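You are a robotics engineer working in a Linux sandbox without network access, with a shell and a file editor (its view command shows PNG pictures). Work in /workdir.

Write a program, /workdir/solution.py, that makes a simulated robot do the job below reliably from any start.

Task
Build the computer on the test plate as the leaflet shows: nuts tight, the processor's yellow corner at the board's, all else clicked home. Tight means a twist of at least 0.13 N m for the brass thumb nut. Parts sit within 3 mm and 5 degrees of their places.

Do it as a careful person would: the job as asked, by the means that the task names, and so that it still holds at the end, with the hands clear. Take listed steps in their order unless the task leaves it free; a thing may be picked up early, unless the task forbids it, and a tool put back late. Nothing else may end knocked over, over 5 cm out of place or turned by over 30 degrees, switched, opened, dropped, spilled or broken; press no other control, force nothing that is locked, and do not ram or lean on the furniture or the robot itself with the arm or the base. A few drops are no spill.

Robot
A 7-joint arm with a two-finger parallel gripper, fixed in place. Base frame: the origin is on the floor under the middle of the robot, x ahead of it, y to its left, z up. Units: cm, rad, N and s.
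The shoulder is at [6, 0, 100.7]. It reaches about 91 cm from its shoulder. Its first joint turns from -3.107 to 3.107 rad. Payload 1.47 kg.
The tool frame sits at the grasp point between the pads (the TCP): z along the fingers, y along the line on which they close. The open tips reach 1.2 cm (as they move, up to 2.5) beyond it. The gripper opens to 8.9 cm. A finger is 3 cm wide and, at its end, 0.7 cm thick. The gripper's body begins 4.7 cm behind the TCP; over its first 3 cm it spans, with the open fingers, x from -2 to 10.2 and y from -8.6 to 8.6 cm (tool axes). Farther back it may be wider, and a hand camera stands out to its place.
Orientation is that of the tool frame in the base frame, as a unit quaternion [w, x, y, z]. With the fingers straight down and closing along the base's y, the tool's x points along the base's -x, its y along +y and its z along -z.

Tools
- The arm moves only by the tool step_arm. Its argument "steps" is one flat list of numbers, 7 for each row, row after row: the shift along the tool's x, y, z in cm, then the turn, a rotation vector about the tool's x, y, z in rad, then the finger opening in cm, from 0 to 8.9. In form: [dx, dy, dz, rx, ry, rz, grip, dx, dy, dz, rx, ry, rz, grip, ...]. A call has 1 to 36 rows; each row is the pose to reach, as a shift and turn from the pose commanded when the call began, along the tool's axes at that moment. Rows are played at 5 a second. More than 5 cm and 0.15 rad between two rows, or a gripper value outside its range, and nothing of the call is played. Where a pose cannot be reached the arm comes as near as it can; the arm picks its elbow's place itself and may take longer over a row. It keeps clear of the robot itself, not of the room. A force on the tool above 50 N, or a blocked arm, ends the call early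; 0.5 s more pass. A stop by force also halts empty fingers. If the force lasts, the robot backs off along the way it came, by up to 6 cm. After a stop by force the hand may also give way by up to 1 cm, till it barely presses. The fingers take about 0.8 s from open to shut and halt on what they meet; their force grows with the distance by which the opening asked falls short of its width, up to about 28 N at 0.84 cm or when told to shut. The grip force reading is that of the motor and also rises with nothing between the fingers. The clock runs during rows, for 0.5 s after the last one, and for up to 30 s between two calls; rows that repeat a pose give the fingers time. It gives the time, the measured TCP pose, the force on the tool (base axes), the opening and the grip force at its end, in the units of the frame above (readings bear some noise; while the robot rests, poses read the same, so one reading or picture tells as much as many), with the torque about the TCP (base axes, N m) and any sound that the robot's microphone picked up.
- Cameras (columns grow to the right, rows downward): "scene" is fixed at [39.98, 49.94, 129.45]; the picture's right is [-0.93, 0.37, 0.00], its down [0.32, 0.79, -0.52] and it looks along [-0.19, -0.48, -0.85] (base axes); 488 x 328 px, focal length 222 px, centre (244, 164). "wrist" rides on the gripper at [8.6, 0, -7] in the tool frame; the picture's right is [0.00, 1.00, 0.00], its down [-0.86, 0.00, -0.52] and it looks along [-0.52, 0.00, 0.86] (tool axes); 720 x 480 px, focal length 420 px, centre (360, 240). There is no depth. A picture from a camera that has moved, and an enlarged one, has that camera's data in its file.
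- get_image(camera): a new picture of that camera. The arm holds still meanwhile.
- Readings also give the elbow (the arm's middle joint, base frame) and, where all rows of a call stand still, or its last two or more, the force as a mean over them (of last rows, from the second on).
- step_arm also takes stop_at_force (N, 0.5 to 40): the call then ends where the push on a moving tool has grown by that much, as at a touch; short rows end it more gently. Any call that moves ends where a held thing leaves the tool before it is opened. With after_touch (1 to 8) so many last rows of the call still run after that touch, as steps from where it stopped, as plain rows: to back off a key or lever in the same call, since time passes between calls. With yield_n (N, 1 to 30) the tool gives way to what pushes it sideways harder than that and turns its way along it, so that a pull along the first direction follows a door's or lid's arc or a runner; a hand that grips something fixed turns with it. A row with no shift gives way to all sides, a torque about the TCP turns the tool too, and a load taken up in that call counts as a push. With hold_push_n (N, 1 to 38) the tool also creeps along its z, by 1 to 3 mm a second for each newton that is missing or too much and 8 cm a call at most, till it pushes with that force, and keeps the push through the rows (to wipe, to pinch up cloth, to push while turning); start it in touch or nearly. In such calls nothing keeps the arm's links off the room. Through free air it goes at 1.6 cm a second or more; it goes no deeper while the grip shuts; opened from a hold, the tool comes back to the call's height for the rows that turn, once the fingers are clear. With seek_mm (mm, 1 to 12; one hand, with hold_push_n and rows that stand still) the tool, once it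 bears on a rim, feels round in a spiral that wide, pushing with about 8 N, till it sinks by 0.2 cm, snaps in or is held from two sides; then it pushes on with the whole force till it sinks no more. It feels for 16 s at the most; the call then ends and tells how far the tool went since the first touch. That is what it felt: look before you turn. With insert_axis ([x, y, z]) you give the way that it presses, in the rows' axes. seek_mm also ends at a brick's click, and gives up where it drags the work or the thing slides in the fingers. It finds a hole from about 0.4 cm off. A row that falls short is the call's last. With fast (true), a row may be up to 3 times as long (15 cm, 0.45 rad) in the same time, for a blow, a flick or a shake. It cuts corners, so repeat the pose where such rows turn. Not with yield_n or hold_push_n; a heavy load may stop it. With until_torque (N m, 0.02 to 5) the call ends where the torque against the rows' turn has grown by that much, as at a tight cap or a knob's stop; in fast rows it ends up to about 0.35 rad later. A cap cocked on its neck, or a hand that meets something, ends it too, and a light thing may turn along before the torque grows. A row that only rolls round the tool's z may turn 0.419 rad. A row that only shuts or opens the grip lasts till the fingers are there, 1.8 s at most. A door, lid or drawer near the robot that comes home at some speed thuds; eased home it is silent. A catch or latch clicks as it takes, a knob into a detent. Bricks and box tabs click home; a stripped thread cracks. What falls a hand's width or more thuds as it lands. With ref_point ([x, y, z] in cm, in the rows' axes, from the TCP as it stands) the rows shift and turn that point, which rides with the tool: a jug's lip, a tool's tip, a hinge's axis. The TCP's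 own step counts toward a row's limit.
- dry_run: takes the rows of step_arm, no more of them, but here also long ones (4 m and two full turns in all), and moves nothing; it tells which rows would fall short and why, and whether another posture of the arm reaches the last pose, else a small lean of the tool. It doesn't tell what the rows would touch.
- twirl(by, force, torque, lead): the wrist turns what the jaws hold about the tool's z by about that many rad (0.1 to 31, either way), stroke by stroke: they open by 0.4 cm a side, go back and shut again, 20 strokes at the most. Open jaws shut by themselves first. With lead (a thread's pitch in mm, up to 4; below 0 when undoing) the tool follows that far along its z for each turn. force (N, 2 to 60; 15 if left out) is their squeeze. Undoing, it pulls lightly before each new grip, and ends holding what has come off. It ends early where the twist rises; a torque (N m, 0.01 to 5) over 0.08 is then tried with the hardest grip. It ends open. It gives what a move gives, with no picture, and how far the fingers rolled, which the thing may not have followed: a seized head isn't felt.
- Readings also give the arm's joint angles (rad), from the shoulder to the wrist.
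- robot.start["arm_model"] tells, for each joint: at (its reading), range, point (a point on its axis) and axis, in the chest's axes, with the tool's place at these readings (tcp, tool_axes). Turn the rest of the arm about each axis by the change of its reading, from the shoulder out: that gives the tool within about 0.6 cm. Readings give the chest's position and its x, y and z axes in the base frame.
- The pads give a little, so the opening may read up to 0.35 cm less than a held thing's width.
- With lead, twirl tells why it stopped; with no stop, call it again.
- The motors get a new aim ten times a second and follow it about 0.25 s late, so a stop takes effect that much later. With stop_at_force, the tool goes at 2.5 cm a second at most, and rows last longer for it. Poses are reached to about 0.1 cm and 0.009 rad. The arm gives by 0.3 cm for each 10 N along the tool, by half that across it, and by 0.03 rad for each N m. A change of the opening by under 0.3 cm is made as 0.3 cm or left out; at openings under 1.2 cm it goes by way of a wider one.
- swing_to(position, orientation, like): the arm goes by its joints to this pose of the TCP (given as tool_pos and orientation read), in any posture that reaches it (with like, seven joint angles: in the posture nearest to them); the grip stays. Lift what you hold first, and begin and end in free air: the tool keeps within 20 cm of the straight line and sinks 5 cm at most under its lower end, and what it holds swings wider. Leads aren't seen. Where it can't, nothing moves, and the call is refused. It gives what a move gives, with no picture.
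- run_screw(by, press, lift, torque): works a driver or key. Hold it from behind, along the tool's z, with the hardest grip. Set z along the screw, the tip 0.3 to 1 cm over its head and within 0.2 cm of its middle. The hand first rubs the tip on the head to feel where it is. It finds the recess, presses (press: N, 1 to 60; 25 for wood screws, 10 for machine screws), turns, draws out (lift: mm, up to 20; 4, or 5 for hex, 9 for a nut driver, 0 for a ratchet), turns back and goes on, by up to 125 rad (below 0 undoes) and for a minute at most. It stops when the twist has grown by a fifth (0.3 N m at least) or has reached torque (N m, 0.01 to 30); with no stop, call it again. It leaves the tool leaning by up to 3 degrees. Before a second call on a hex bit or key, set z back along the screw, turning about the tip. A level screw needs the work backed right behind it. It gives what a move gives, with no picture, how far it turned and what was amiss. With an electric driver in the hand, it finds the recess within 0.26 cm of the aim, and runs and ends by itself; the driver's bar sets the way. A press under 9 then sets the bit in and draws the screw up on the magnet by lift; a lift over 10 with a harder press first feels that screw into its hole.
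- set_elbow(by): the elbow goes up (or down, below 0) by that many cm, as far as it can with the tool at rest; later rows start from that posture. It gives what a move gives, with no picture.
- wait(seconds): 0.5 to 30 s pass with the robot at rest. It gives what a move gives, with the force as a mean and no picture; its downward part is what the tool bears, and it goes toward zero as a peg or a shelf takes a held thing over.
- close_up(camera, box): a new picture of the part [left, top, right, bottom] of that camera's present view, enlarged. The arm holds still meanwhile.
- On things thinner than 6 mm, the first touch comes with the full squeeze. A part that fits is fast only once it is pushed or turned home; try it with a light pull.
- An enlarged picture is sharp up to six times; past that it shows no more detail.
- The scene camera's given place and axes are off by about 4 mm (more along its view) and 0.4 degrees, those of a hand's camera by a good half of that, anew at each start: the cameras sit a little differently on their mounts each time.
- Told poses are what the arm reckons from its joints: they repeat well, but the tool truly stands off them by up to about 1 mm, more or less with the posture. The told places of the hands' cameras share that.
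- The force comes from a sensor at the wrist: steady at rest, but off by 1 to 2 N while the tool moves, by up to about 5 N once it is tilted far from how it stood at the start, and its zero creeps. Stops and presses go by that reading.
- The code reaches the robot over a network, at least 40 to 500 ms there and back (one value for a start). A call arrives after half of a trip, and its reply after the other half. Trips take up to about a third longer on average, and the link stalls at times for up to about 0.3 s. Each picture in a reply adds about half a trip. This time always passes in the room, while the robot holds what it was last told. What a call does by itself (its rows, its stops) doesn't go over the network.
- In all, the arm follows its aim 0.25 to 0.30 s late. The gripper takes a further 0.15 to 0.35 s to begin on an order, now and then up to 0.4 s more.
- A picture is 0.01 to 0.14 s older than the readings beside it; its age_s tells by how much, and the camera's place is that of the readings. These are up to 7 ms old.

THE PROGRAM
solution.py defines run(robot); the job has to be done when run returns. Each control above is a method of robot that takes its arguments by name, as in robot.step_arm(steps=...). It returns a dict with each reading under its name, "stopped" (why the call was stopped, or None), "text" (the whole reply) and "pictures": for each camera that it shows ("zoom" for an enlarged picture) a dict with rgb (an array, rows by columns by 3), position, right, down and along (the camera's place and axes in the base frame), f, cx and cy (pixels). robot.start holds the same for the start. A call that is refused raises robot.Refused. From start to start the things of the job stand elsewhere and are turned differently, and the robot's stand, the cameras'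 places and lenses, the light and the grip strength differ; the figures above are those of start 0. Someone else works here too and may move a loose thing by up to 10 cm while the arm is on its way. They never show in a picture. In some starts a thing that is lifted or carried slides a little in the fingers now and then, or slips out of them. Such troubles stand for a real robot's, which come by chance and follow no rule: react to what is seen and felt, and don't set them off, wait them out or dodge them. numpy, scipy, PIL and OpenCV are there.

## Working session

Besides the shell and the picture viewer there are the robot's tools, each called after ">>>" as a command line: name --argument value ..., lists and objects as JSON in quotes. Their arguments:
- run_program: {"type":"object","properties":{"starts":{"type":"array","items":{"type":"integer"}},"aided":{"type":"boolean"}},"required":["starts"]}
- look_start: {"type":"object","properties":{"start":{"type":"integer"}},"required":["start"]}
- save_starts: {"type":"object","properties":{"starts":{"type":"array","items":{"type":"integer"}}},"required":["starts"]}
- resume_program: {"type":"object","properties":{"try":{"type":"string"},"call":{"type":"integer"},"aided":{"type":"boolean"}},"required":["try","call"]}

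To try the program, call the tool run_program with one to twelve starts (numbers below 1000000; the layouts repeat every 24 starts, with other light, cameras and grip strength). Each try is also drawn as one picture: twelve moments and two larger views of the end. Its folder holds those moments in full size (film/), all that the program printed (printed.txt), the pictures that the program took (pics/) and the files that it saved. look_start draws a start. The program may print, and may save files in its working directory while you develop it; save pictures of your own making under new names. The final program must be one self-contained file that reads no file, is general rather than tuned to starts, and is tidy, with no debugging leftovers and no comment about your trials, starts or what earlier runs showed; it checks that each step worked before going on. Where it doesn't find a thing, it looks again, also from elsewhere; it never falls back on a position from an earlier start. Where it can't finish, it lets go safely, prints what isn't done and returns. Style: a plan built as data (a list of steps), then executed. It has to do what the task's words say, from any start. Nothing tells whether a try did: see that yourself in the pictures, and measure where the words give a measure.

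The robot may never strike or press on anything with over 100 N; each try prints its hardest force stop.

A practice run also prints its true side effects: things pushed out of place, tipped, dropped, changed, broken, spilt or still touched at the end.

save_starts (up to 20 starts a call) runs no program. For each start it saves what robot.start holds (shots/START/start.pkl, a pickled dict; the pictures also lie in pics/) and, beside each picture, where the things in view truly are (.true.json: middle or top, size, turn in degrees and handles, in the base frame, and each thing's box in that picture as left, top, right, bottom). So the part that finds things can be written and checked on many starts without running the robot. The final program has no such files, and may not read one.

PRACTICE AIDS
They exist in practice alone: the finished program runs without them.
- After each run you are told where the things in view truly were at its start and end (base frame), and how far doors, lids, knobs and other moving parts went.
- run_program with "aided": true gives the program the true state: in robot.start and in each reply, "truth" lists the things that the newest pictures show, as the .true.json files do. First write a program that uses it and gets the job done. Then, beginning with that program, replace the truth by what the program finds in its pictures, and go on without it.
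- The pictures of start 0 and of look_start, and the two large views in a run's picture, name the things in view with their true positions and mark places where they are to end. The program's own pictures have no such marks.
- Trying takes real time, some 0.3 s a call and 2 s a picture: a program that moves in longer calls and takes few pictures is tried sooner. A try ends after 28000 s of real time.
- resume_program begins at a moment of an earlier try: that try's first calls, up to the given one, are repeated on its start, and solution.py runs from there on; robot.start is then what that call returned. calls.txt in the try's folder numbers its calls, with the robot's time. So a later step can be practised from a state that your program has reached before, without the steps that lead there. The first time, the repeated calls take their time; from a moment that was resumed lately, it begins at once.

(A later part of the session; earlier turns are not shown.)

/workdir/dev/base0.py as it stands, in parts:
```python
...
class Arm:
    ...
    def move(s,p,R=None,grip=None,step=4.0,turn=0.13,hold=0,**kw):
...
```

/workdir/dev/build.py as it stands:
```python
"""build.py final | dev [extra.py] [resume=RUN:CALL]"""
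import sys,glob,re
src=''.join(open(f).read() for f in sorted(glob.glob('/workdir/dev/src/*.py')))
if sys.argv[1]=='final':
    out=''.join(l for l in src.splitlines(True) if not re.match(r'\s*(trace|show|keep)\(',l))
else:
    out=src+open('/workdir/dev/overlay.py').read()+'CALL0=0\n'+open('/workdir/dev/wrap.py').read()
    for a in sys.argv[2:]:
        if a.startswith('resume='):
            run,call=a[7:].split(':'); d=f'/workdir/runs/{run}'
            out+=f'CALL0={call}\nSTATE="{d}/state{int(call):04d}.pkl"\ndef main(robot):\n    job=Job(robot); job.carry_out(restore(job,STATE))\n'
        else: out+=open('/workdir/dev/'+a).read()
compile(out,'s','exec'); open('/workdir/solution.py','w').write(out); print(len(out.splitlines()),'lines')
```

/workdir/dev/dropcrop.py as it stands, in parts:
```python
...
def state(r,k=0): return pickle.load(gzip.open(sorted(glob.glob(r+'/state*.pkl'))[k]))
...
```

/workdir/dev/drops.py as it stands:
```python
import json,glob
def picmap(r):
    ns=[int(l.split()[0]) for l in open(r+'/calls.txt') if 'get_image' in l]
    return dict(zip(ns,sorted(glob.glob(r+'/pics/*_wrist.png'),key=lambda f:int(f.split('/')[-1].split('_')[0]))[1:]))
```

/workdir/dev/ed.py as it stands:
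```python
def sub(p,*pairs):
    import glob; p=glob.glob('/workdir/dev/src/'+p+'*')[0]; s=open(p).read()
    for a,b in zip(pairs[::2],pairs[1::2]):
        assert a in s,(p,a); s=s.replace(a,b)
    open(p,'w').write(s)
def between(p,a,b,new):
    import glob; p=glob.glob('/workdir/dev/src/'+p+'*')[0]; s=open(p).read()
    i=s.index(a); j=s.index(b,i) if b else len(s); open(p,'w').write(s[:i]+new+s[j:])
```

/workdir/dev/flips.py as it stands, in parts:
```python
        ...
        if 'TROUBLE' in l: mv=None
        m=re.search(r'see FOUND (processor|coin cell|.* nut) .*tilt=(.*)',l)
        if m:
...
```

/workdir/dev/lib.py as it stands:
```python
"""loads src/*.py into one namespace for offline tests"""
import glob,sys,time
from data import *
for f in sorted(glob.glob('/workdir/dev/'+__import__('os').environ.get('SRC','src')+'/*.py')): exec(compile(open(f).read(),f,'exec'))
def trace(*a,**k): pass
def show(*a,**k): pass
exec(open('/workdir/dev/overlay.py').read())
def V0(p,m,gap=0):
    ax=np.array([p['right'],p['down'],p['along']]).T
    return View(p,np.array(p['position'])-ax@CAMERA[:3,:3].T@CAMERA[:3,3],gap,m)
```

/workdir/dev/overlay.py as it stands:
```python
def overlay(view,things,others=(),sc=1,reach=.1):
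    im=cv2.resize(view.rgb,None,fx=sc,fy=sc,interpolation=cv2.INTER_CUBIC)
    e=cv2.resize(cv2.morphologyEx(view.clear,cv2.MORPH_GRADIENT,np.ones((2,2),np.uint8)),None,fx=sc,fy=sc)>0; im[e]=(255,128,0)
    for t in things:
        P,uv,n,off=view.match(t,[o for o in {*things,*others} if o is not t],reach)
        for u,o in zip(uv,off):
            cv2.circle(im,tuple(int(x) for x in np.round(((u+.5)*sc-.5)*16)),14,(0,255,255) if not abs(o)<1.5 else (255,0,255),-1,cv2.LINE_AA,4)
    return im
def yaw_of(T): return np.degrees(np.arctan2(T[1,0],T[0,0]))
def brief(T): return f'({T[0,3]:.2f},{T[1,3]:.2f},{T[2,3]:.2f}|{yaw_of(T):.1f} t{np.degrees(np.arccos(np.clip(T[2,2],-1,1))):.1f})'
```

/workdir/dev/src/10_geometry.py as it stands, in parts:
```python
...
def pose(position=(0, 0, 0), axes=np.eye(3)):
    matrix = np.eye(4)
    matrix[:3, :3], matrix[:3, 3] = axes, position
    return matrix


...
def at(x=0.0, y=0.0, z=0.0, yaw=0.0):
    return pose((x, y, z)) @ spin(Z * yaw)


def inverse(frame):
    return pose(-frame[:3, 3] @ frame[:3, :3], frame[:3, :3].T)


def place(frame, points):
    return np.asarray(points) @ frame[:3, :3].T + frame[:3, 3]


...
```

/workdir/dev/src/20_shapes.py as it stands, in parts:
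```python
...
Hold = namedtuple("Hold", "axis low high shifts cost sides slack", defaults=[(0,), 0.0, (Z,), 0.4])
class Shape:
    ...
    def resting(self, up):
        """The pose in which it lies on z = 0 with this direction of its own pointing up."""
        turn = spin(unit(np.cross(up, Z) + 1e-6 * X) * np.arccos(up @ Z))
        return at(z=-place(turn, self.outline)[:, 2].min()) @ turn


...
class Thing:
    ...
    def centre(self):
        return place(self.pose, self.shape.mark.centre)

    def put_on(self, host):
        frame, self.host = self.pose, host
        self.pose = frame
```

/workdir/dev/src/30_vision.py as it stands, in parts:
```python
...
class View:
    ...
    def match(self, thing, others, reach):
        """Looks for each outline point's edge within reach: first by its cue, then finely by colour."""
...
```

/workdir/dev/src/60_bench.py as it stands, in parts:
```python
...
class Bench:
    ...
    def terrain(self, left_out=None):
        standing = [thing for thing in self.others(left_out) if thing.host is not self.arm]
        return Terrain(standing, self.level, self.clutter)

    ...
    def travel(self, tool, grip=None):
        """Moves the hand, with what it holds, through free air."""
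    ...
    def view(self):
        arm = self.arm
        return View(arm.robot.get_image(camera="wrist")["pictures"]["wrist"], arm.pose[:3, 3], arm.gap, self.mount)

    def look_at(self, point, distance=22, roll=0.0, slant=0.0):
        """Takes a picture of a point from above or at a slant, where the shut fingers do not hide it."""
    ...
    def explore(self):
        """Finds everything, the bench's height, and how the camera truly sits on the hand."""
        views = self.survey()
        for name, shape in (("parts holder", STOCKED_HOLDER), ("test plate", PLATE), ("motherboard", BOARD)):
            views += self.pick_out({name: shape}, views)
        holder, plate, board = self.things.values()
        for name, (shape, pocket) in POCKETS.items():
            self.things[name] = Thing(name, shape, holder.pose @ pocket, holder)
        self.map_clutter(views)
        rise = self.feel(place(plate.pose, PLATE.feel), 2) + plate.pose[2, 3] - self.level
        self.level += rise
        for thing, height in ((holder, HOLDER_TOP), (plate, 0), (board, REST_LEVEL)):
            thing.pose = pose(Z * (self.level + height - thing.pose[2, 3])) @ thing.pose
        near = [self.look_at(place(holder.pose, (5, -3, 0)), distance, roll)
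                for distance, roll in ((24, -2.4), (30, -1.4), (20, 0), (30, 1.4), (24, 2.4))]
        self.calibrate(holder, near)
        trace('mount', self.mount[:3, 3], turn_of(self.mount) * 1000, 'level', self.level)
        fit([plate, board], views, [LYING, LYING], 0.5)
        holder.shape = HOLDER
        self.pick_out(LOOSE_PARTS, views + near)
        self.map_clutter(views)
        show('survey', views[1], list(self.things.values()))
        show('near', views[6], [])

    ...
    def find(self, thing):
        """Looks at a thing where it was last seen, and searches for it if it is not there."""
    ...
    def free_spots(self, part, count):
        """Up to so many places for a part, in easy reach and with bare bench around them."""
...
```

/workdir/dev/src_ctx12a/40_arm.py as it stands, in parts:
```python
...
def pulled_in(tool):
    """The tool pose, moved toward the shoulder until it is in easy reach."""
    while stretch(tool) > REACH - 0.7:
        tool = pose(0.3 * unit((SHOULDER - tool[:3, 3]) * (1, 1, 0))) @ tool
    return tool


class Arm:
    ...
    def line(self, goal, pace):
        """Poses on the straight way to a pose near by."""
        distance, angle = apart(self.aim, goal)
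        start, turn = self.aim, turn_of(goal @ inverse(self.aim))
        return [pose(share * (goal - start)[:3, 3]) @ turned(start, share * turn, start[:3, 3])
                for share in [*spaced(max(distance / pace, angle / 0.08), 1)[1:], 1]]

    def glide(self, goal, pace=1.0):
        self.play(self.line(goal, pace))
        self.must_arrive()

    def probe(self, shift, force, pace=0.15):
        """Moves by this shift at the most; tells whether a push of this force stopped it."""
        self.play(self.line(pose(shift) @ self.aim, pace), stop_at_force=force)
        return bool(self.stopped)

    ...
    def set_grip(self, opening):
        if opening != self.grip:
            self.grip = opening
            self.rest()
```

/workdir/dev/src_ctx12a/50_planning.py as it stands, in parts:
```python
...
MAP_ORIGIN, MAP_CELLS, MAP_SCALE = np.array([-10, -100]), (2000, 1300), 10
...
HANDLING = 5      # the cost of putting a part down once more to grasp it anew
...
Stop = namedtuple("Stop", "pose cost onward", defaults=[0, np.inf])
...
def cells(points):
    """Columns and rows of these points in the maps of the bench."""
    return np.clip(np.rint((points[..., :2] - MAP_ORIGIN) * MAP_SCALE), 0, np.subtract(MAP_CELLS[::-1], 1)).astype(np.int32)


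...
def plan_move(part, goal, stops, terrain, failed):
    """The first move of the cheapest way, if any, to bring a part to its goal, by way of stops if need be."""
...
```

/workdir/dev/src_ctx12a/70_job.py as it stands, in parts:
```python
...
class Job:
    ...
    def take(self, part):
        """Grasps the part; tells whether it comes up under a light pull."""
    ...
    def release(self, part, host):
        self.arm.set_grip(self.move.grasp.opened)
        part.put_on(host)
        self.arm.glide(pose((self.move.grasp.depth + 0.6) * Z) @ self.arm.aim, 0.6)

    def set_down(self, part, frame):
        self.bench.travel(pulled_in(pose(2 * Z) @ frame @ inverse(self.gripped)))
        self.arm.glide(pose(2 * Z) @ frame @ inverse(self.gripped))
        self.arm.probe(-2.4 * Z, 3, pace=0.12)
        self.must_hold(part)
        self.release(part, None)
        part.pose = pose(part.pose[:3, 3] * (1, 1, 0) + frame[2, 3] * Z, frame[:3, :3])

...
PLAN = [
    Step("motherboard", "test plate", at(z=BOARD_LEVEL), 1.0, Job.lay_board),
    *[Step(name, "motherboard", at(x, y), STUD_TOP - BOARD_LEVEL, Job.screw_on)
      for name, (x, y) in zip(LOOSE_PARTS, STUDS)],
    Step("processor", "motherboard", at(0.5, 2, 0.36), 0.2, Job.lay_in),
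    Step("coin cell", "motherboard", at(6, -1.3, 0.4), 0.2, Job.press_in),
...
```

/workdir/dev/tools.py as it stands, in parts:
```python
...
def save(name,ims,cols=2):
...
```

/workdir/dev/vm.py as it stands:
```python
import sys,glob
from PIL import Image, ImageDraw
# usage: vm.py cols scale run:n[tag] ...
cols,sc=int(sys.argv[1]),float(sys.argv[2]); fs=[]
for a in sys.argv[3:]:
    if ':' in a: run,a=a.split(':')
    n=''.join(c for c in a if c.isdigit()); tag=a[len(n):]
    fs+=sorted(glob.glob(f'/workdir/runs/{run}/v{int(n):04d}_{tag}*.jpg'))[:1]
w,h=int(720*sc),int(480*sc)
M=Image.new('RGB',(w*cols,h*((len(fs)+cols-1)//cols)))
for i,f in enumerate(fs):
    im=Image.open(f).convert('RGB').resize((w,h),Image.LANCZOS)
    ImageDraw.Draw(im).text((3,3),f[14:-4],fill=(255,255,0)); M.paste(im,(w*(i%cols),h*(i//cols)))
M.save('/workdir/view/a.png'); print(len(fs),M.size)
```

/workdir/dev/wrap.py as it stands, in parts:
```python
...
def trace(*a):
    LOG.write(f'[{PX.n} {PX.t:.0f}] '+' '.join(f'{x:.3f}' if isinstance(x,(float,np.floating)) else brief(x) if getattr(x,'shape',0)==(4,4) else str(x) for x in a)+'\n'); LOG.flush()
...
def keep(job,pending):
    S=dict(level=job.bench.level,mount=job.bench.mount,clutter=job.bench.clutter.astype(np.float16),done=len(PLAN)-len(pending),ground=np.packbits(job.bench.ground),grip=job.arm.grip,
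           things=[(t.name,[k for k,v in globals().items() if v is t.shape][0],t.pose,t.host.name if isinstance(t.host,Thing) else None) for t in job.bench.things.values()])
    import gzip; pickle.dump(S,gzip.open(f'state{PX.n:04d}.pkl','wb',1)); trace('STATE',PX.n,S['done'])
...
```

```bash
cd /workdir/dev; python3 - <<'E'
from ed import sub,between
sub('20','''Hold = namedtuple("Hold", "axis low high shifts cost sides slack", defaults=[(0,), 0.0, (Z,), 0.4])''',
'''Hold = namedtuple("Hold", "axis low high shifts cost sides slack least_tilt", defaults=[(0,), 0.0, (Z,), 0.4, 0])''',
'''# and by how much the opening may then read less than the block's width.''','''# by how much the opening may then read less than the block's width, and how far the fingers must be tilted.''',
'''    holds = [Hold(1, (-0.3, -1, 0), (0.3, 1, 0.32), sides=(Z, -Z))]''','''    holds = [Hold(1, (-0.3, -1, 0), (0.3, 1, 0.32), sides=(side,), least_tilt=tilt) for side, tilt in ((Z, 0), (-Z, 0.5))]''')
sub('50','if closing @ up or depth < 0.25','if closing @ up or abs(tilt) < hold.least_tilt or depth < 0.25')
E
cat > x_flip.py <<'E'
VAR=[None]
def stops(self,part,goal):
    shape,spots=part.shape,self.bench.free_spots(part,5)
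    def laid(up,height=0):
        return [pose(spot+height*Z)@at(yaw=yaw)@shape.resting(up) for spot in spots for yaw in np.arange(0,2*np.pi/(shape.symmetry if abs(up[2])==1 else 1)-0.01,np.pi/6)]
    a=np.radians(VAR[0][0]-90); up=X*np.cos(a)+Z*np.sin(a)
    return [Stop(f) for f in laid(-Z)]+[Stop(f,3*h,HANDLING) for h in (1.5,3.3,4.5,6,7.5) for f in laid(up,h)]
Job.stops=stops
Job.holding=lambda s: s.arm.gap>1.5
def tru(job,part):
    job.bench.view(); L=[x for x in PX.seen if x['name']==part.name]; return L[0] if L else None
def locate(job,part):
    for d in (24,45):
        job.bench.look_at(np.r_[part.centre[:2],job.bench.level],d); L=[x for x in PX.seen if x['name']==part.name]
        if L: break
    t=L[0]; c=np.array(t['centre']); part.put_on(None)
    part.pose=at(c[0],c[1],job.bench.level,np.radians(t['yaw']))@part.shape.resting(-Z); return t
Job.draw_near=lambda s,part,tool,opened: s.bench.travel(pulled_in(tool@pose(-5*Z)),opened)
def main(robot):
    job=Job(robot); b=job.bench; arm=job.arm; b.explore(); keep(job,PLAN)
    for name in ('processor','coin cell'):
        part=b.things[name]; step=[s for s in PLAN if s.part==name][0]; goal=b.things['test plate'].pose@at(z=3)
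        b.find(part); spot=b.free_spots(part,1)[0]
        job.move=plan_move(part,pose(spot),[Stop(pose(spot))],b.terrain(part),[]); job.take(part); job.set_down(part,job.move.target)
        t=locate(job,part)
        for trial in range(12):
            VAR[0]=[(105,0),(105,1),(113,1),(120,1)][trial//3]
            try:
                for k in range(4):
                    if t['tilt']%180>5 and t['tilt']%180<175: raise SystemError(str(t))
                    job.move=m=plan_move(part,goal,job.stops(part,goal),b.terrain(part),[]); job.take(part)
                    if m.target[2,2]<-.9: job.set_down(part,m.target); t=locate(job,part); continue
                    tool=m.target@inverse(job.gripped); b.travel(pulled_in(pose(2*Z)@tool)); arm.glide(pose(Z)@tool)
                    room=(place(tool,(10.2,0,-4.7))[2]-b.level)
                    hit=arm.probe(-(1+(room+1.5 if VAR[0][1] else .4))*Z,3,pace=.15)
                    if hit: arm.glide(pose(.3*Z)@arm.aim)
                    held=tru(job,part); low=place(part.pose,part.shape.outline)[:,2].min()-b.level; corner=place(arm.pose,(10.2,0,-4.7))[2]-b.level
                    job.release(part,None); before=t['tilt']; c0=part.centre; t=locate(job,part)
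                    trace('FLIP',name,VAR[0],'from',before,'held',held and held['tilt'],'hit',hit,'low',low,'corner',corner,'->',t['tilt'],'OK' if abs(before-t['tilt'])>170 else 'no','moved',np.linalg.norm((t['centre']-c0)[:2])); break
            except Trouble as e:
                trace('TROUBLE',e); arm.set_grip(5); part.put_on(None); arm.probe(3*Z,7); t=locate(job,part)
            except Exception as e:
                trace('ERR',repr(e)); break
E
python3 build.py dev x_flip.py
```

```text
2110 lines
```

>>> run_program --starts '[136,140,142]' --aided true

```text
start 136: the program ran to its end; ended at 624 s after 317 calls; force stops 0; side effects: mb cpu is still touched; picture: runs/057_start136/film.png
truly, at the start (base frame, cm): test plate middle [63.6, 22.4, 75.5], turned -175.0 degrees; motherboard middle [63.8, 49.4, 78.1], turned -72.0 degrees; processor middle [58.3, -12.5, 76.0], turned -91.0 degrees; brass thumb nut middle [46.8, 35.9, 75.0], turned -150.0 degrees; brass thumb nut middle [42.9, 27.0, 75.0], turned 21.0 degrees; brass thumb nut middle [47.1, 22.3, 75.0], turned 168.0 degrees; brass thumb nut middle [40.2, 4.9, 75.0], turned -55.0 degrees; coin cell middle [64.3, -12.6, 76.0], turned -91.0 degrees; heat sink middle [48.4, 4.4, 75.5], turned -147.0 degrees; processor fan middle [49.8, -13.9, 74.7], turned 55.0 degrees; red memory module middle [57.8, -1.5, 76.4], turned -91.0 degrees; red memory module middle [61.8, -1.6, 76.4], turned -91.0 degrees; yellow power module middle [78.9, -9.9, 74.6], turned 121.0 degrees; purple licence dongle middle [70.0, -12.8, 76.9], turned -91.0 degrees; blue graphics card middle [69.8, -1.7, 77.7], turned 179.0 degrees; relay middle [47.1, -24.9, 75.1], turned -87.0 degrees
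truly, at the end (base frame, cm): test plate middle [63.6, 22.4, 75.5], turned -175.0 degrees; motherboard middle [63.8, 49.4, 78.1], turned -72.0 degrees; processor middle [9.7, 6.6, 14.2], turned 121.0 degrees; brass thumb nut middle [46.8, 35.9, 75.0], turned -150.0 degrees; brass thumb nut middle [42.9, 27.0, 75.0], turned 21.0 degrees; brass thumb nut middle [47.1, 22.3, 75.0], turned 168.0 degrees; brass thumb nut middle [40.2, 4.9, 75.0], turned -55.0 degrees; heat sink middle [48.4, 4.4, 75.5], turned -147.0 degrees; processor fan middle [49.8, -13.9, 74.7], turned 55.0 degrees; red memory module middle [57.8, -1.5, 76.4], turned -91.0 degrees; red memory module middle [61.8, -1.6, 76.4], turned -91.0 degrees; yellow power module middle [78.9, -9.9, 74.6], turned 121.0 degrees; blue graphics card middle [69.8, -1.7, 77.7], turned 179.0 degrees
t.put_on(None); arm.probe(3*Z,7); t=locate(job,part)
                                                                                ~~~~~~^^^^^^^^^^
  File "solution.py", line 2081, in locate
    job.bench.look_at(np.r_[part.centre[:2],job.bench.level],d); L=[x for x in PX.seen if x['name']==part.name]
    ~~~~~~~~~~~~~~~~~^^^^^^^^^^^^^^^^^^^^^^^^^^^^^^^^^^^^^^^^^^
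  File "solution.py", line 1310, in look_at
    self.travel(self.terrain().best(tools, 0, preference), grip=0)
                ~~~~~~~~~~~~~~~~~~~^^^^^^^^^^^^^^^^^^^^^^
  File "solution.py", line 1057, in best
    raise Trouble("there is no way to bring the hand there")
<run_path>.Trouble: there is no way to bring the hand there

end 623.6

start 140: the program ran to its end; ended at 818 s after 353 calls; force stops 0; side effects: none; picture: runs/057_start140/film.png
truly, at the start (base frame, cm): test plate middle [53.3, 43.2, 75.5], turned -101.0 degrees; motherboard middle [48.8, 70.2, 78.1], turned -78.0 degrees; processor middle [50.8, 9.0, 76.0], turned -101.0 degrees; brass thumb nut middle [33.1, 53.7, 75.0], turned 9.0 degrees; brass thumb nut middle [33.7, 48.1, 75.0], turned 174.0 degrees; brass thumb nut middle [37.5, 35.2, 75.0], turned 174.0 degrees; brass thumb nut middle [33.1, 32.0, 75.0], turned -158.0 degrees; coin cell middle [56.7, 7.9, 76.0], turned -101.0 degrees; heat sink middle [42.3, 23.7, 75.5], turned -86.0 degrees; processor fan middle [41.5, 11.6, 74.7], turned -12.0 degrees; red memory module middle [52.2, 19.9, 76.4], turned -101.0 degrees; red memory module middle [56.1, 19.2, 76.4], turned -101.0 degrees; yellow power module middle [34.5, 21.4, 74.6], turned -154.0 degrees; purple licence dongle middle [62.3, 6.9, 76.9], turned -101.0 degrees; blue graphics card middle [63.9, 17.8, 77.7], turned 169.0 degrees; parts holder middle [57.7, 15.7, 75.3], turned -101.0 degrees
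truly, at the end (base frame, cm): 
truly, parts that move: spares box right side turns from 90 (shut) to 0 (open) degrees: 0 at the start, 0 to 0 on the way, 0 at the end; spares box right front ear turns from 90 (shut) to 0 (open) degrees: -0 at the start, -0 to -0 on the way, -0 at the end
Traceback (most recent call last):
  File "solution.py", line 2064, in run
    try: main(PX)
         ~~~~^^^^
  File "solution.py", line 2092, in main
    t=locate(job,part)
  File "solution.py", line 2083, in locate
    t=L[0]; c=np.array(t['centre']); part.put_on(None)
      ~^^^
IndexError: list index out of range

end 816.6

start 142: the program ran to its end; ended at 316 s after 161 calls; force stops 0; side effects: none; picture: runs/057_start142/film.png
truly, at the start (base frame, cm): test plate middle [61.0, 32.9, 75.5], turned -98.0 degrees; motherboard middle [61.8, 60.9, 78.1], turned -92.0 degrees; processor middle [55.7, -1.7, 76.0], turned -92.0 degrees; brass thumb nut middle [40.1, 51.5, 75.0], turned -26.0 degrees; brass thumb nut middle [42.3, 29.4, 75.0], turned 47.0 degrees; brass thumb nut middle [37.7, 19.2, 75.0], turned 97.0 degrees; brass thumb nut middle [43.5, 22.2, 75.0], turned 143.0 degrees; coin cell middle [61.7, -1.9, 76.0], turned -92.0 degrees; heat sink middle [45.9, 7.6, 75.5], turned 173.0 degrees; processor fan middle [36.8, 10.3, 74.7], turned 0.0 degrees; red memory module middle [55.3, 9.3, 76.4], turned -92.0 degrees; red memory module middle [59.3, 9.2, 76.4], turned -92.0 degrees; yellow power module middle [41.0, -7.5, 74.6], turned 97.0 degrees; purple licence dongle middle [67.4, -2.0, 76.9], turned -92.0 degrees; blue graphics card middle [67.3, 9.0, 77.7], turned 178.0 degrees; parts holder middle [61.4, 6.0, 75.3], turned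 -92.0 degrees
truly, at the end (base frame, cm): test plate middle [61.0, 32.9, 75.5], turned -98.0 degrees; motherboard middle [61.8, 60.9, 78.1], turned -92.0 degrees; coin cell middle [42.8, -1.5, 74.2], turned -139.0 degrees; heat sink middle [45.9, 7.6, 75.5], turned 173.0 degrees; processor fan middle [36.8, 10.3, 74.7], turned 0.0 degrees; red memory module middle [55.3, 9.3, 76.4], turned -92.0 degrees; red memory module middle [59.3, 9.2, 76.4], turned -92.0 degrees; yellow power module middle [41.0, -7.5, 74.6], turned 97.0 degrees; purple licence dongle middle [67.4, -2.0, 76.9], turned -92.0 degrees; blue graphics card middle [67.3, 9.0, 77.7], turned 178.0 degrees; relay middle [42.1, -14.9, 75.1], turned -87.0 degrees; fuse pack middle [48.8, -14.7, 74.9], turned -94.0 degrees; sensor pack middle [55.5, -14.7, 75.1], turned -88.0 degrees; parts holder middle [61.4, 6.0, 75.3], turned -92.0 degrees; bulb pack middle [62.2, -14.7, 75.0], turned -92.0 degrees; spares box inner wall middle [54.6, -23.3, 74.1], turned to 0.0 degrees (shut 90.0, open 0.0)
truly, parts that move: spares box right front ear turns from 90 (shut) to 0 (open) degrees: -0 at the start, -0 to -0 on the way, -0 at the end; spares box inner wall turns from 90 (shut) to 0 (open) degrees: 0 at the start, 0 to 0 on the way, 0 at the end
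                       ~~~~~~~~~~~~^^^^^^^^^^^^^^^^^^^^^^
  File "solution.py", line 1835, in set_down
    self.bench.travel(pulled_in(pose(2 * Z) @ frame @ inverse(self.gripped)))
    ~~~~~~~~~~~~~~~~~^^^^^^^^^^^^^^^^^^^^^^^^^^^^^^^^^^^^^^^^^^^^^^^^^^^^^^^^
  File "solution.py", line 1286, in travel
    arm.follow(up, pace)
    ~~~~~~~~~~^^^^^^^^^^
  File "solution.py", line 910, in follow
    self.must_arrive()
    ~~~~~~~~~~~~~~~~^^
  File "solution.py", line 897, in must_arrive
    raise Trouble(f"the arm was stopped on its way: {self.stopped}")
<run_path>.Trouble: the arm was stopped on its way: stopped in row 14: the held thing left the tool; the commanded pose is now the measured one

end 316.1
```

```bash
cd /workdir/dev; for s in 136 140 142; do echo == $s; grep -E "FLIP|TROUBLE|ERR|grip|!" ../runs/057_start$s/log.txt | cut -c1-170 | tail -22; done
```

```text
== 136
[73 159] grip 3.280 3.260 [-0.01  0.08  0.01] [-0.04 -0.2   1.36]
[99 204] grip 3.280 3.760 [-0.05 -0.02 -0.01] [-0.2   0.12  2.03]
[129 263] grip 3.280 3.760 [ 0.02 -0.01  0.04] [-0.3   0.17  1.01]
[149 297] FLIP processor (105, 0) from 0 held 105 hit False low 2.886 corner 1.444 -> 180 OK moved 1.785
[162 319] grip 3.760 3.760 [-0.03  0.05  0.11] [-0.36 -0.05  0.34]
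[192 379] grip 3.760 3.760 [ 0.02 -0.03  0.09] [-0.44 -0.13  0.35]
[194 384]    ! ['stopped in row 7: the held thing left the tool; the commanded pose is now the measured one']
[194 384] TROUBLE the arm was stopped on its way: stopped in row 7: the held thing left the tool; the commanded pose is now the measured one
[218 436] grip 3.760 3.760 [-0.05 -0.01  0.06] [-0.56 -0.37  0.34]
[231 462] FLIP processor (105, 0) from 180 held 75 hit False low 2.887 corner 1.464 -> 0 OK moved 2.439
[244 484] grip 3.320 3.760 [ 0.04 -0.03 -0.  ] [-1.   -0.45  2.72]
[270 529] grip 3.280 3.760 [-0.08 -0.05 -0.04] [-0.68 -0.01  2.01]
[298 586] grip 3.280 3.760 [ 0.   -0.01  0.06] [-0.61 -0.54  2.01]
[302 596]    ! ['heard: thud', 'stopped: the held thing left the tool; the commanded pose is now the measured one']
[302 596] TROUBLE the arm was stopped on its way: the held thing left the tool; the commanded pose is now the measured one
[303 598]    ! ['heard: thud']
[311 620]    ! ["out of reach, approached as far as the arm can: row 19 (row 19: the arm would meet the robot's body; short by "]
[311 620] TROUBLE the arm was stopped on its way: it fell short
    self.travel(pulled_in(pose(1.5 * Z) @ tool), grip=0)
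    trace('TROUBLE',e); arm.set_grip(5); part.put_on(None); arm.probe(3*Z,7); t=locate(job,part)
    self.travel(self.terrain().best(tools, 0, preference), grip=0)
== 140
[74 180] grip 3.280 3.260 [ 0.01  0.01 -0.02] [ 0.41 -0.02  1.01]
[99 233] grip 3.280 3.760 [-0.06  0.04  0.06] [-1.73  2.06  3.45]
[101 238]    ! ['stopped in row 6: the held thing left the tool; the commanded pose is now the measured one']
[101 238] TROUBLE the arm was stopped on its way: stopped in row 6: the held thing left the tool; the commanded pose is now the measured one
[120 279] grip 3.280 3.760 [-0.02  0.04 -0.07] [0.31 0.23 1.78]
[122 284]    ! ['stopped in row 6: the held thing left the tool; the commanded pose is now the measured one']
[122 284] TROUBLE the arm was stopped on its way: stopped in row 6: the held thing left the tool; the commanded pose is now the measured one
[140 320] grip 3.280 3.760 [-0.   -0.06 -0.06] [-0.17 -0.4   2.11]
[143 330]    ! ['stopped: the held thing left the tool; the commanded pose is now the measured one']
[143 330] TROUBLE the arm was stopped on its way: the held thing left the tool; the commanded pose is now the measured one
[165 389] grip 3.750 3.760 [ 0.02  0.03 -0.03] [-0.73 -2.24 -1.78]
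[179 424] FLIP processor (105, 1) from 0 held 102 hit True low 0.638 corner -0.823 -> 180 OK moved 0.781
[192 450] grip 3.750 3.760 [0.02 0.   0.1 ] [-0.13 -0.56  0.39]
[222 525] grip 3.750 3.760 [ 0.04  0.01 -0.03] [-0.8  -2.29 -1.97]
[236 560] FLIP processor (105, 1) from 180 held 75 hit True low 0.600 corner -0.843 -> 0 OK moved 1.702
[249 586] grip 3.280 3.760 [-0.03  0.01  0.  ] [-0.36 -0.79  3.23]
[279 663] grip 3.750 3.760 [-0.    0.02 -0.04] [-0.32 -2.71 -1.78]
[293 699] FLIP processor (105, 1) from 0 held 106 hit True low 0.662 corner -0.747 -> 180 OK moved 0.713
[306 725] grip 3.720 3.760 [0.04 0.03 0.1 ] [ 0.37 -1.14  0.61]
[322 759] ERR IndexError('list index out of range')
[337 785] grip 1.990 2.000 [0.05 0.02 0.05] [ 0.43 -1.06  0.28]
== 142
[73 158] grip 3.280 3.260 [-0.13  0.06  0.06] [-0.04 -0.13  1.81]
[97 202] grip 3.280 3.760 [ 0.05 -0.01 -0.06] [-0.3  -0.57  1.72]
[127 258] grip 3.280 3.760 [ 0.   -0.01  0.02] [ 0.26 -0.18  0.62]
[143 288] ERR IndexError('list index out of range')
[158 310] grip 1.950 2.000 [ 0.06 -0.06 -0.  ] [ 0.46 -0.32  0.68]
[160 316]    ! ['heard: thud', 'stopped in row 14: the held thing left the tool; the commanded pose is now the measured one']
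    self.bench.travel(pulled_in(pose(2 * Z) @ frame @ inverse(self.gripped)))
```

```bash
cd /workdir/dev; sed -n '/^12[0-9] /,/^143 /p' ../runs/057_start142/mycalls.txt | head -24 | sed 's/T=.*g=/g=/; s/q=\[[^]]*\]//' | cut -c1-200; echo; sed -n '/^29[6-9] /,/^303 /p' ../runs/057_start136/mycalls.txt | head -9| sed 's/T=.*g=/g=/; s/q=\[[^]]*\]//' | cut -c1-200; grep -E "move" ../runs/057_start136/log.txt | tail -1; echo;  sed -n '/^306 /,/^322 /p' ../runs/057_start140/mycalls.txt | sed 's/T=.*g=/g=/; s/q=\[[^]]*\]//' | cut -c1-200; python3 vm.py 2 0.7 057_start142:139 057_start142:143 057_start140:319 057_start140:322 2>&1 | tail -1; ls ../runs/057_start142/pics | tail -8
```

```text
120 244.7 step_arm n=9 {} p=[43.98, 52.4, 79.12] F=[0.4, -0.3, 0.0] g=4.73/0.1  []
121 245.7 step_arm n=1 {} p=[43.96, 52.4, 79.14] F=[0.46, -0.42, 0.09] g=4.73/0.0  []
122 249.5 step_arm n=9 {} p=[44.04, 52.35, 93.01] F=[0.2, -0.3, -0.1] g=4.73/0.0  []
123 250.8 swing_to n=0 {} p=[42.83, 54.77, 92.97] F=[0.2, -0.2, -0.3] g=4.73/0.0  []
124 254.1 step_arm n=9 {} p=[44.08, 56.7, 77.39] F=[0.2, -0.4, 0.1] g=4.73/0.0  []
125 255.0 step_arm n=1 {} p=[44.08, 56.71, 77.4] F=[0.25, -0.29, 0.09] g=4.73/0.0  []
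126 256.6 step_arm n=4 {'stop_at_force': 4} p=[43.99, 56.74, 76.54] F=[0.2, -0.3, 0.2] g=4.73/0.1  []
127 258.5 step_arm n=2 {} p=[44.0, 56.76, 76.66] F=[0.26, -0.18, 0.62] g=3.28/27.8  []
128 260.6 step_arm n=6 {'stop_at_force': 7} p=[44.03, 56.73, 77.92] F=[0.2, -0.6, -0.4] g=3.28/28.1  []
129 264.5 step_arm n=13 {} p=[42.75, 54.83, 93.14] F=[0.3, -0.5, -0.3] g=3.28/27.6  []
130 269.0 swing_to n=0 {} p=[50.07, 19.28, 92.95] F=[0.6, -0.4, -0.3] g=3.28/27.8  []
131 271.3 step_arm n=8 {} p=[50.06, 19.27, 81.71] F=[0.2, -0.4, -0.3] g=3.28/27.8  []
132 272.3 step_arm n=1 {} p=[50.08, 19.27, 81.72] F=[0.3, -0.4, -0.29] g=3.28/28.4  []
133 273.4 step_arm n=2 {} p=[50.07, 19.3, 80.76] F=[0.4, -0.5, -0.3] g=3.28/27.9  []
134 276.4 step_arm n=11 {'stop_at_force': 3} p=[50.02, 19.25, 79.33] F=[0.2, -0.3, 0.1] g=3.28/27.5  []
136 278.1 step_arm n=2 {} p=[50.02, 19.26, 79.34] F=[0.19, -0.28, 0.21] g=4.81/0.1  []
137 279.4 step_arm n=3 {} p=[50.06, 19.29, 80.21] F=[0.0, -0.1, -0.1] g=4.81/0.0  []
138 283.4 step_arm n=13 {} p=[43.4, 16.09, 88.44] F=[0.3, -0.2, 0.1] g=0.0/22.0  []
139 284.4 step_arm n=1 {} p=[43.43, 16.1, 88.45] F=[0.26, -0.26, 0.16] g=0.0/22.1  []
141 287.2 step_arm n=8 {} p=[37.88, 13.77, 107.99] F=[0.3, -0.4, 0.3] g=0.0/22.2  []
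142 288.1 step_arm n=1 {} p=[37.89, 13.78, 107.99] F=[0.32, -0.38, 0.28] g=0.0/22.2  []
144 290.7 swing_to n=0 {} p=[56.93, -1.71, 85.34] F=[0.3, -0.5, 0.2] g=0.0/22.0  []
145 291.6 step_arm n=1 {} p=[56.92, -1.68, 85.39] F=[0.2, -0.34, 0.15] g=0.0/22.3  []
147 294.6 step_arm n=6 {} p=[62.24, -1.7, 80.64] F=[0.2, -0.4, 0.1] g=0.0/22.2  []

296 582.4 step_arm n=1 {} p=[48.0, 42.86, 77.36] F=[-0.54, -0.09, 0.52] g=4.76/0.1  []
297 583.9 step_arm n=4 {'stop_at_force': 4} p=[48.01, 42.86, 76.56] F=[-0.5, -0.3, 0.9] g=4.76/0.1  []
298 586.0 step_arm n=2 {} p=[48.0, 42.86, 76.61] F=[-0.61, -0.54, 2.01] g=3.28/28.0  []
299 587.9 step_arm n=6 {'stop_at_force': 7} p=[47.96, 42.87, 77.91] F=[-0.3, -0.3, 0.6] g=3.28/27.8  []
300 592.8 step_arm n=14 {} p=[47.95, 42.81, 93.06] F=[-0.5, -0.4, 0.3] g=3.28/27.9  []
301 594.6 swing_to n=0 {} p=[53.25, 38.05, 98.48] F=[-0.6, -0.4, 0.1] g=3.28/27.8  []
302 596.5 swing_to n=0 {} p=[50.71, 37.42, 105.91] F=[-0.4, 0.0, 0.9] g=1.68/1.6  ['heard: thud', 'stopped: the held thing left the tool; the commanded pose is now the measured one']
303 598.4 step_arm n=2 {} p=[50.72, 37.42, 105.9] F=[-0.58, -0.1, 0.81] g=5.0/0.1  ['heard: thud']
    tool = (self.scoop if self.move.scooped else self.straddle)(part, grasp)

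306 725.2 step_arm n=2 {} p=[36.26, 3.87, 76.51] F=[0.37, -1.14, 0.61] g=3.72/28.1  []
307 727.4 step_arm n=6 {'stop_at_force': 7} p=[36.22, 3.85, 77.83] F=[0.6, -1.1, -0.2] g=3.72/27.5  []
308 730.1 step_arm n=6 {} p=[36.19, 3.86, 84.1] F=[0.4, -1.1, -0.1] g=3.72/28.0  []
309 734.6 swing_to n=0 {} p=[63.97, 1.77, 84.06] F=[0.5, -1.0, 0.1] g=3.72/28.1  []
310 737.5 step_arm n=9 {} p=[72.0, 2.04, 78.54] F=[0.5, -1.0, 0.0] g=3.72/28.2  []
311 738.6 step_arm n=1 {} p=[71.98, 2.01, 78.52] F=[0.44, -0.97, 0.03] g=3.72/27.7  []
312 740.0 step_arm n=2 {} p=[71.98, 2.01, 78.52] F=[0.44, -0.98, 0.01] g=3.72/27.6  []
313 744.7 step_arm n=21 {'stop_at_force': 3} p=[72.03, 2.0, 76.57] F=[0.5, -1.0, 0.3] g=3.72/27.4  ["stopped in row 18: the force on the tool changed by as much as was asked; the commanded pose now li
314 746.4 step_arm n=2 {} p=[72.03, 2.0, 76.57] F=[0.35, -1.08, 0.26] g=4.73/0.0  []
315 747.9 step_arm n=3 {} p=[72.0, 2.02, 77.43] F=[0.5, -1.1, 0.3] g=4.73/0.1  []
316 750.5 step_arm n=5 {} p=[72.01, 2.01, 86.07] F=[0.5, -1.0, 0.2] g=0.0/22.4  []
317 753.4 swing_to n=0 {} p=[67.53, 1.86, 88.49] F=[0.3, -2.2, -1.0] g=0.0/22.9  []
318 754.5 step_arm n=1 {} p=[67.52, 1.85, 88.53] F=[0.37, -2.09, -0.97] g=0.0/23.0  []
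320 758.0 step_arm n=8 {} p=[61.44, 1.67, 108.1] F=[0.2, -2.8, -1.8] g=0.0/22.7  []
321 759.3 step_arm n=1 {} p=[61.47, 1.66, 108.09] F=[0.32, -2.79, -1.65] g=0.0/22.8  []
323 761.8 swing_to n=0 {} p=[52.07, 7.04, 85.5] F=[0.2, -1.9, -1.0] g=0.0/22.8  []
324 763.0 step_arm n=1 {} p=[52.08, 7.04, 85.5] F=[0.4, -2.03, -1.0] g=0.0/22.8  []
326 766.6 step_arm n=5 {} p=[56.81, 7.89, 80.68] F=[0.6, -1.3, 0.0] g=0.0/22.8  []
327 767.7 step_arm n=1 {} p=[56.77, 7.92, 80.68] F=[0.24, -1.1, 0.2] g=0.0/22.5  []
328 769.4 step_arm n=3 {} p=[56.83, 7.88, 79.19] F=[0.3, -1.1, 0.3] g=0.0/22.6  []
329 771.9 step_arm n=10 {'stop_at_force': 2.5} p=[56.86, 7.89, 78.6] F=[0.1, -0.9, 0.5] g=0.0/21.7  ["stopped in row 8: the force on the tool changed by as much as was asked; the commanded pose now li
330 773.3 step_arm n=2 {} p=[56.86, 7.89, 78.6] F=[0.13, -0.91, 0.42] g=0.0/21.9  []
331 774.7 step_arm n=2 {} p=[56.75, 7.84, 79.6] F=[0.4, -1.0, 0.3] g=0.0/23.0  []
332 776.7 step_arm n=4 {} p=[56.78, 7.83, 83.49] F=[0.2, -1.0, 0.3] g=3.0/0.1  []
333 778.0 step_arm n=1 {} p=[56.77, 7.85, 83.47] F=[0.23, -1.14, 0.21] g=3.0/0.1  []
334 780.0 step_arm n=4 {} p=[56.75, 7.83, 79.09] F=[0.3, -1.0, 0.2] g=3.0/0.0  []
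335 781.2 step_arm n=1 {} p=[56.74, 7.83, 79.07] F=[0.32, -1.06, 0.21] g=3.0/0.1  []
336 783.0 step_arm n=4 {'stop_at_force': 4} p=[56.76, 7.83, 78.29] F=[0.3, -1.0, 0.3] g=3.0/0.1  []
337 784.8 step_arm n=2 {} p=[56.76, 7.83, 78.31] F=[0.43, -1.06, 0.28] g=1.99/28.3  []
338 787.0 step_arm n=6 {'stop_at_force': 7} p=[56.77, 7.79, 79.58] F=[0.4, -1.0, 0.0] g=1.99/27.8  []
339 790.3 step_arm n=9 {} p=[47.49, 6.37, 82.57] F=[0.4, -1.0, 0.2] g=1.99/28.1  []
340 793.1 swing_to n=0 {} p=[30.5, 34.09, 82.56] F=[0.4, -1.4, 0.1] g=1.99/27.5  []
341 796.6 step_arm n=9 {} p=[35.94, 41.96, 78.56] F=[0.4, -1.0, 0.4] g=1.99/27.5  []
342 797.9 step_arm n=1 {} p=[35.95, 41.95, 78.56] F=[0.39, -1.01, 0.28] g=1.99/28.2  []
343 799.2 step_arm n=1 {} p=[35.95, 41.95, 78.56] F=[0.4, -1.0, 0.28] g=1.99/27.9  []
344 803.9 step_arm n=21 {'stop_at_force': 3} p=[35.99, 41.98, 76.59] F=[0.3, -1.4, 0.8] g=1.99/28.0  ["stopped in row 19: the force on the tool changed by as much as was asked; the commanded pose now 
345 805.9 step_arm n=2 {} p=[36.0, 41.99, 76.59] F=[0.45, -1.15, 0.36] g=2.97/0.0  []
346 807.5 step_arm n=3 {} p=[35.97, 41.92, 77.54] F=[0.5, -1.3, 0.0] g=2.97/0.0  []
347 810.5 step_arm n=8 {} p=[33.42, 38.36, 88.52] F=[0.2, -1.7, -0.4] g=0.0/22.8  []
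348 811.7 step_arm n=1 {} p=[33.44, 38.4, 88.52] F=[0.18, -1.75, -0.39] g=0.0/22.9  []
350 815.4 step_arm n=8 {} p=[29.96, 33.52, 108.16] F=[-0.2, -2.3, -0.8] g=0.0/23.0  []
351 816.6 step_arm n=1 {} p=[29.96, 33.54, 108.12] F=[-0.18, -2.35, -0.85] g=0.0/22.4  []
ValueError: cannot write empty image
161_wrist.json
161_wrist.png
166_wrist.json
166_wrist.png
170_wrist.json
170_wrist.png
173_wrist.json
173_wrist.png
```

```bash
cd /workdir/dev; awk '$1>=276 && $1<=302' ../runs/057_start136/mycalls.txt | sed 's/F=.*g=/g=/; s/{.*}//' | cut -c1-135; grep -E "REFUSED|plan " ../runs/057_start136/log.txt | tail -4; echo; grep -c REFUSED ../runs/05[456]*/log.txt | tr '\n' ' ' | sed 's/..\/runs\///g; s/\/log.txt//g'
```

```text
276 541.6 step_arm n=2  p=[48.0, 44.11, 76.62] g=4.79/0.1 q=[ 0.76  0.72  0.06  1.61 -0.05  0.81 -0.74] []
277 542.9 step_arm n=3  p=[47.99, 44.1, 77.53] g=4.79/0.1 q=[ 0.76  0.7   0.06  1.61 -0.05  0.83 -0.74] []
278 545.2 step_arm n=5  p=[47.92, 44.06, 86.06] g=0.0/22.3 q=[ 0.75  0.57  0.07  1.57 -0.04  1.01 -0.74] []
279 546.9 swing_to n=0  p=[44.84, 40.75, 88.43] g=0.0/22.8 q=[ 0.85  0.21 -0.04  2.16  0.02  0.41 -0.01] []
280 547.8 step_arm n=1  p=[44.85, 40.8, 88.45] g=0.0/22.6 q=[ 0.85  0.21 -0.04  2.16  0.02  0.41 -0.01] []
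282 552.3 swing_to n=0  p=[46.62, 41.38, 86.0] g=0.0/22.8 q=[ 0.8   0.32 -0.01  2.39 -0.01 -0.32 -0.76] []
283 554.8 step_arm n=9  p=[47.97, 42.75, 78.88] g=0.0/22.4 q=[-0.54  1.41  1.1   2.08 -0.9   0.06 -0.78] []
284 555.7 step_arm n=1  p=[47.95, 42.74, 78.88] g=0.0/22.6 q=[-0.54  1.41  1.1   2.08 -0.9   0.05 -0.78] []
285 557.0 step_arm n=3  p=[47.95, 42.75, 77.44] g=0.0/23.0 q=[-0.53  1.44  1.08  2.06 -0.91  0.04 -0.8 ] []
286 559.1 step_arm n=10  p=[47.96, 42.72, 76.96] g=0.0/22.1 q=[-0.52  1.45  1.07  2.06 -0.91  0.04 -0.8 ] ["stopped in row 7: the force
287 560.3 step_arm n=2  p=[47.96, 42.72, 76.96] g=0.0/21.7 q=[-0.52  1.45  1.07  2.06 -0.91  0.04 -0.8 ] []
288 561.4 step_arm n=2  p=[47.99, 42.74, 77.88] g=0.0/22.7 q=[-0.53  1.43  1.09  2.07 -0.91  0.05 -0.79] []
289 565.4 step_arm n=10  p=[38.35, 32.7, 93.03] g=4.76/0.0 q=[-2.46  0.21  3.07  2.73 -0.79 -0.17 -0.14] []
290 569.9 swing_to n=0  p=[39.9, 31.12, 93.02] g=4.76/0.0 q=[ 0.78 -0.24 -0.1   2.76 -0.24 -0.09 -0.64] []
291 572.8 step_arm n=10  p=[47.99, 38.54, 79.14] g=4.76/0.1 q=[ 2.51 -1.28 -2.    2.23 -0.29  0.03 -1.32] []
292 573.7 step_arm n=1  p=[47.99, 38.54, 79.15] g=4.76/0.1 q=[ 2.51 -1.28 -2.    2.23 -0.29  0.03 -1.32] []
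293 577.2 step_arm n=10  p=[39.91, 31.09, 92.99] g=4.76/0.0 q=[ 0.78 -0.24 -0.1   2.76 -0.28 -0.09 -0.61] []
294 578.4 swing_to n=0  p=[38.18, 32.8, 93.05] g=4.76/0.0 q=[ 0.74 -0.23 -0.02  2.79 -0.27 -0.17 -0.56] []
295 581.5 step_arm n=10  p=[47.99, 42.88, 77.31] g=4.76/0.1 q=[ 2.64 -1.38 -2.06  2.1  -0.63  0.   -1.02] []
296 582.4 step_arm n=1  p=[48.0, 42.86, 77.36] g=4.76/0.1 q=[ 2.64 -1.38 -2.06  2.1  -0.63  0.   -1.02] []
297 583.9 step_arm n=4  p=[48.01, 42.86, 76.56] g=4.76/0.1 q=[ 2.65 -1.4  -2.08  2.09 -0.63 -0.   -1.03] []
298 586.0 step_arm n=2  p=[48.0, 42.86, 76.61] g=3.28/28.0 q=[ 2.65 -1.4  -2.07  2.09 -0.63  0.   -1.03] []
299 587.9 step_arm n=6  p=[47.96, 42.87, 77.91] g=3.28/27.8 q=[ 2.64 -1.37 -2.06  2.1  -0.62  0.   -1.02] []
300 592.8 step_arm n=14  p=[47.95, 42.81, 93.06] g=3.28/27.9 q=[ 2.6  -0.86 -1.68  2.14 -1.72  0.62  0.35] []
301 594.6 swing_to n=0  p=[53.25, 38.05, 98.48] g=3.28/27.8 q=[ 2.6  -0.61 -1.69  1.96 -1.14  0.81  0.34] []
302 596.5 swing_to n=0  p=[50.71, 37.42, 105.91] g=1.68/1.6 q=[ 2.6  -0.39 -1.68  1.78 -0.58  1.01  0.35] ['heard: thud', 'stopped: the
[281 548] plan processor to 122 cost 11.124 14.041 ahead 5.000 direct inf
[300 593] REFUSED
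[309 611] plan processor to 182 cost 19.563 18.169 ahead 5.000 direct inf
[310 616] REFUSED

054_start120:1 054_start121:2 054_start122:1 054_start123:1 054_start124:1 054_start125:1 054_start132:1 054_start139:3 055_start126:2 055_start127:2 055_start128:4 055_start129:2 055_start130:7 055_start131:2 055_start133:3 055_start134:2 056_start135:4 056_start136:1 056_start137:2 056_start138:1 056_start140:2 056_start141:1 056_start142:2 056_start143:1 
```

```bash
cd /workdir/dev; cat > t_laden.py <<'E'
import glob,re,sys,numpy as np
# laden calls: highest TCP and smallest x, per run
for r in sorted(f for k in sys.argv[1:] for f in glob.glob(f'/workdir/runs/{k}_*')):
    out=[]; tl=0; t0=0
    for l in open(r+'/mycalls.txt'):
        m=re.match(r'(\d+) (\S+) (\w+).* p=(\[.*?\]).* g=(.*?)/(\S+)',l); p=eval(m[4]); t=float(m[2])
        if float(m[5])>.3 and float(m[6])>20:
            if m[3]=='swing_to' or 'force' not in l and 'torque' not in l: tl+=t-t0
            if p[2]>95 or p[0]<33: out.append(f'{m[1]}{m[3][1]}:{p[0]:.0f},{p[1]:.0f},{p[2]:.0f}')
        t0=t
    print(r[-12:],'%.0fs'%tl,' '.join(out[:12]))
E
python3 t_laden.py 054 056; python3 - <<'E'
import sys; sys.path.insert(0,'/workdir/dev')
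from dropcrop import *
ims=[]
for s in (135,136,137,138,140,141,142,143):
    S=state(f'/workdir/runs/056_start{s}'); g=np.unpackbits(S['ground']).reshape(MAP_CELLS)
    im=np.dstack([g*160,g*160,np.clip(g*160+S['clutter']*25,0,255)]).astype(np.uint8).copy()
    for n,sh,p,h in S['things']: cv2.circle(im,cells(p[:3,3]).tolist(),12,(255,0,0),-1)
    for x in (20,30,40): cv2.line(im,(int((x+10)*10),0),(int((x+10)*10),2000),(0,255,0),4)
    ims.append(cv2.resize(im,None,fx=.17,fy=.17,interpolation=cv2.INTER_AREA))
Image.fromarray(np.hstack(ims)).save('/workdir/view/a.png')
E
```

```text
054_start120 207s 
054_start121 352s 
054_start122 446s 
054_start123 319s 74t:32,33,93
054_start124 494s 73t:36,59,104 74w:57,42,104
054_start125 285s 657t:47,-2,104 658w:35,30,104
054_start132 349s 
054_start139 441s 
056_start135 421s 543t:34,34,98 686t:33,19,78
056_start136 318s 673t:47,-8,104 674w:45,17,104
056_start137 321s 110t:31,39,86 170t:33,38,77 171t:33,38,79 172t:33,38,84 293t:33,24,78 294t:33,24,79 295t:33,24,84 454t:32,13,78 455t:32,13,79 456t:32,13,86 545w:32,25,86 612w:25,31,89
056_start138 383s 
056_start140 397s 678t:36,22,98 708t:30,39,86
056_start141 445s 70t:37,34,104 71w:46,23,104
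056_start142 355s 689t:39,32,98
056_start143 424s 201t:31,43,86 595w:32,25,84 691w:32,25,85 822t:50,11,104 823w:33,37,104
```

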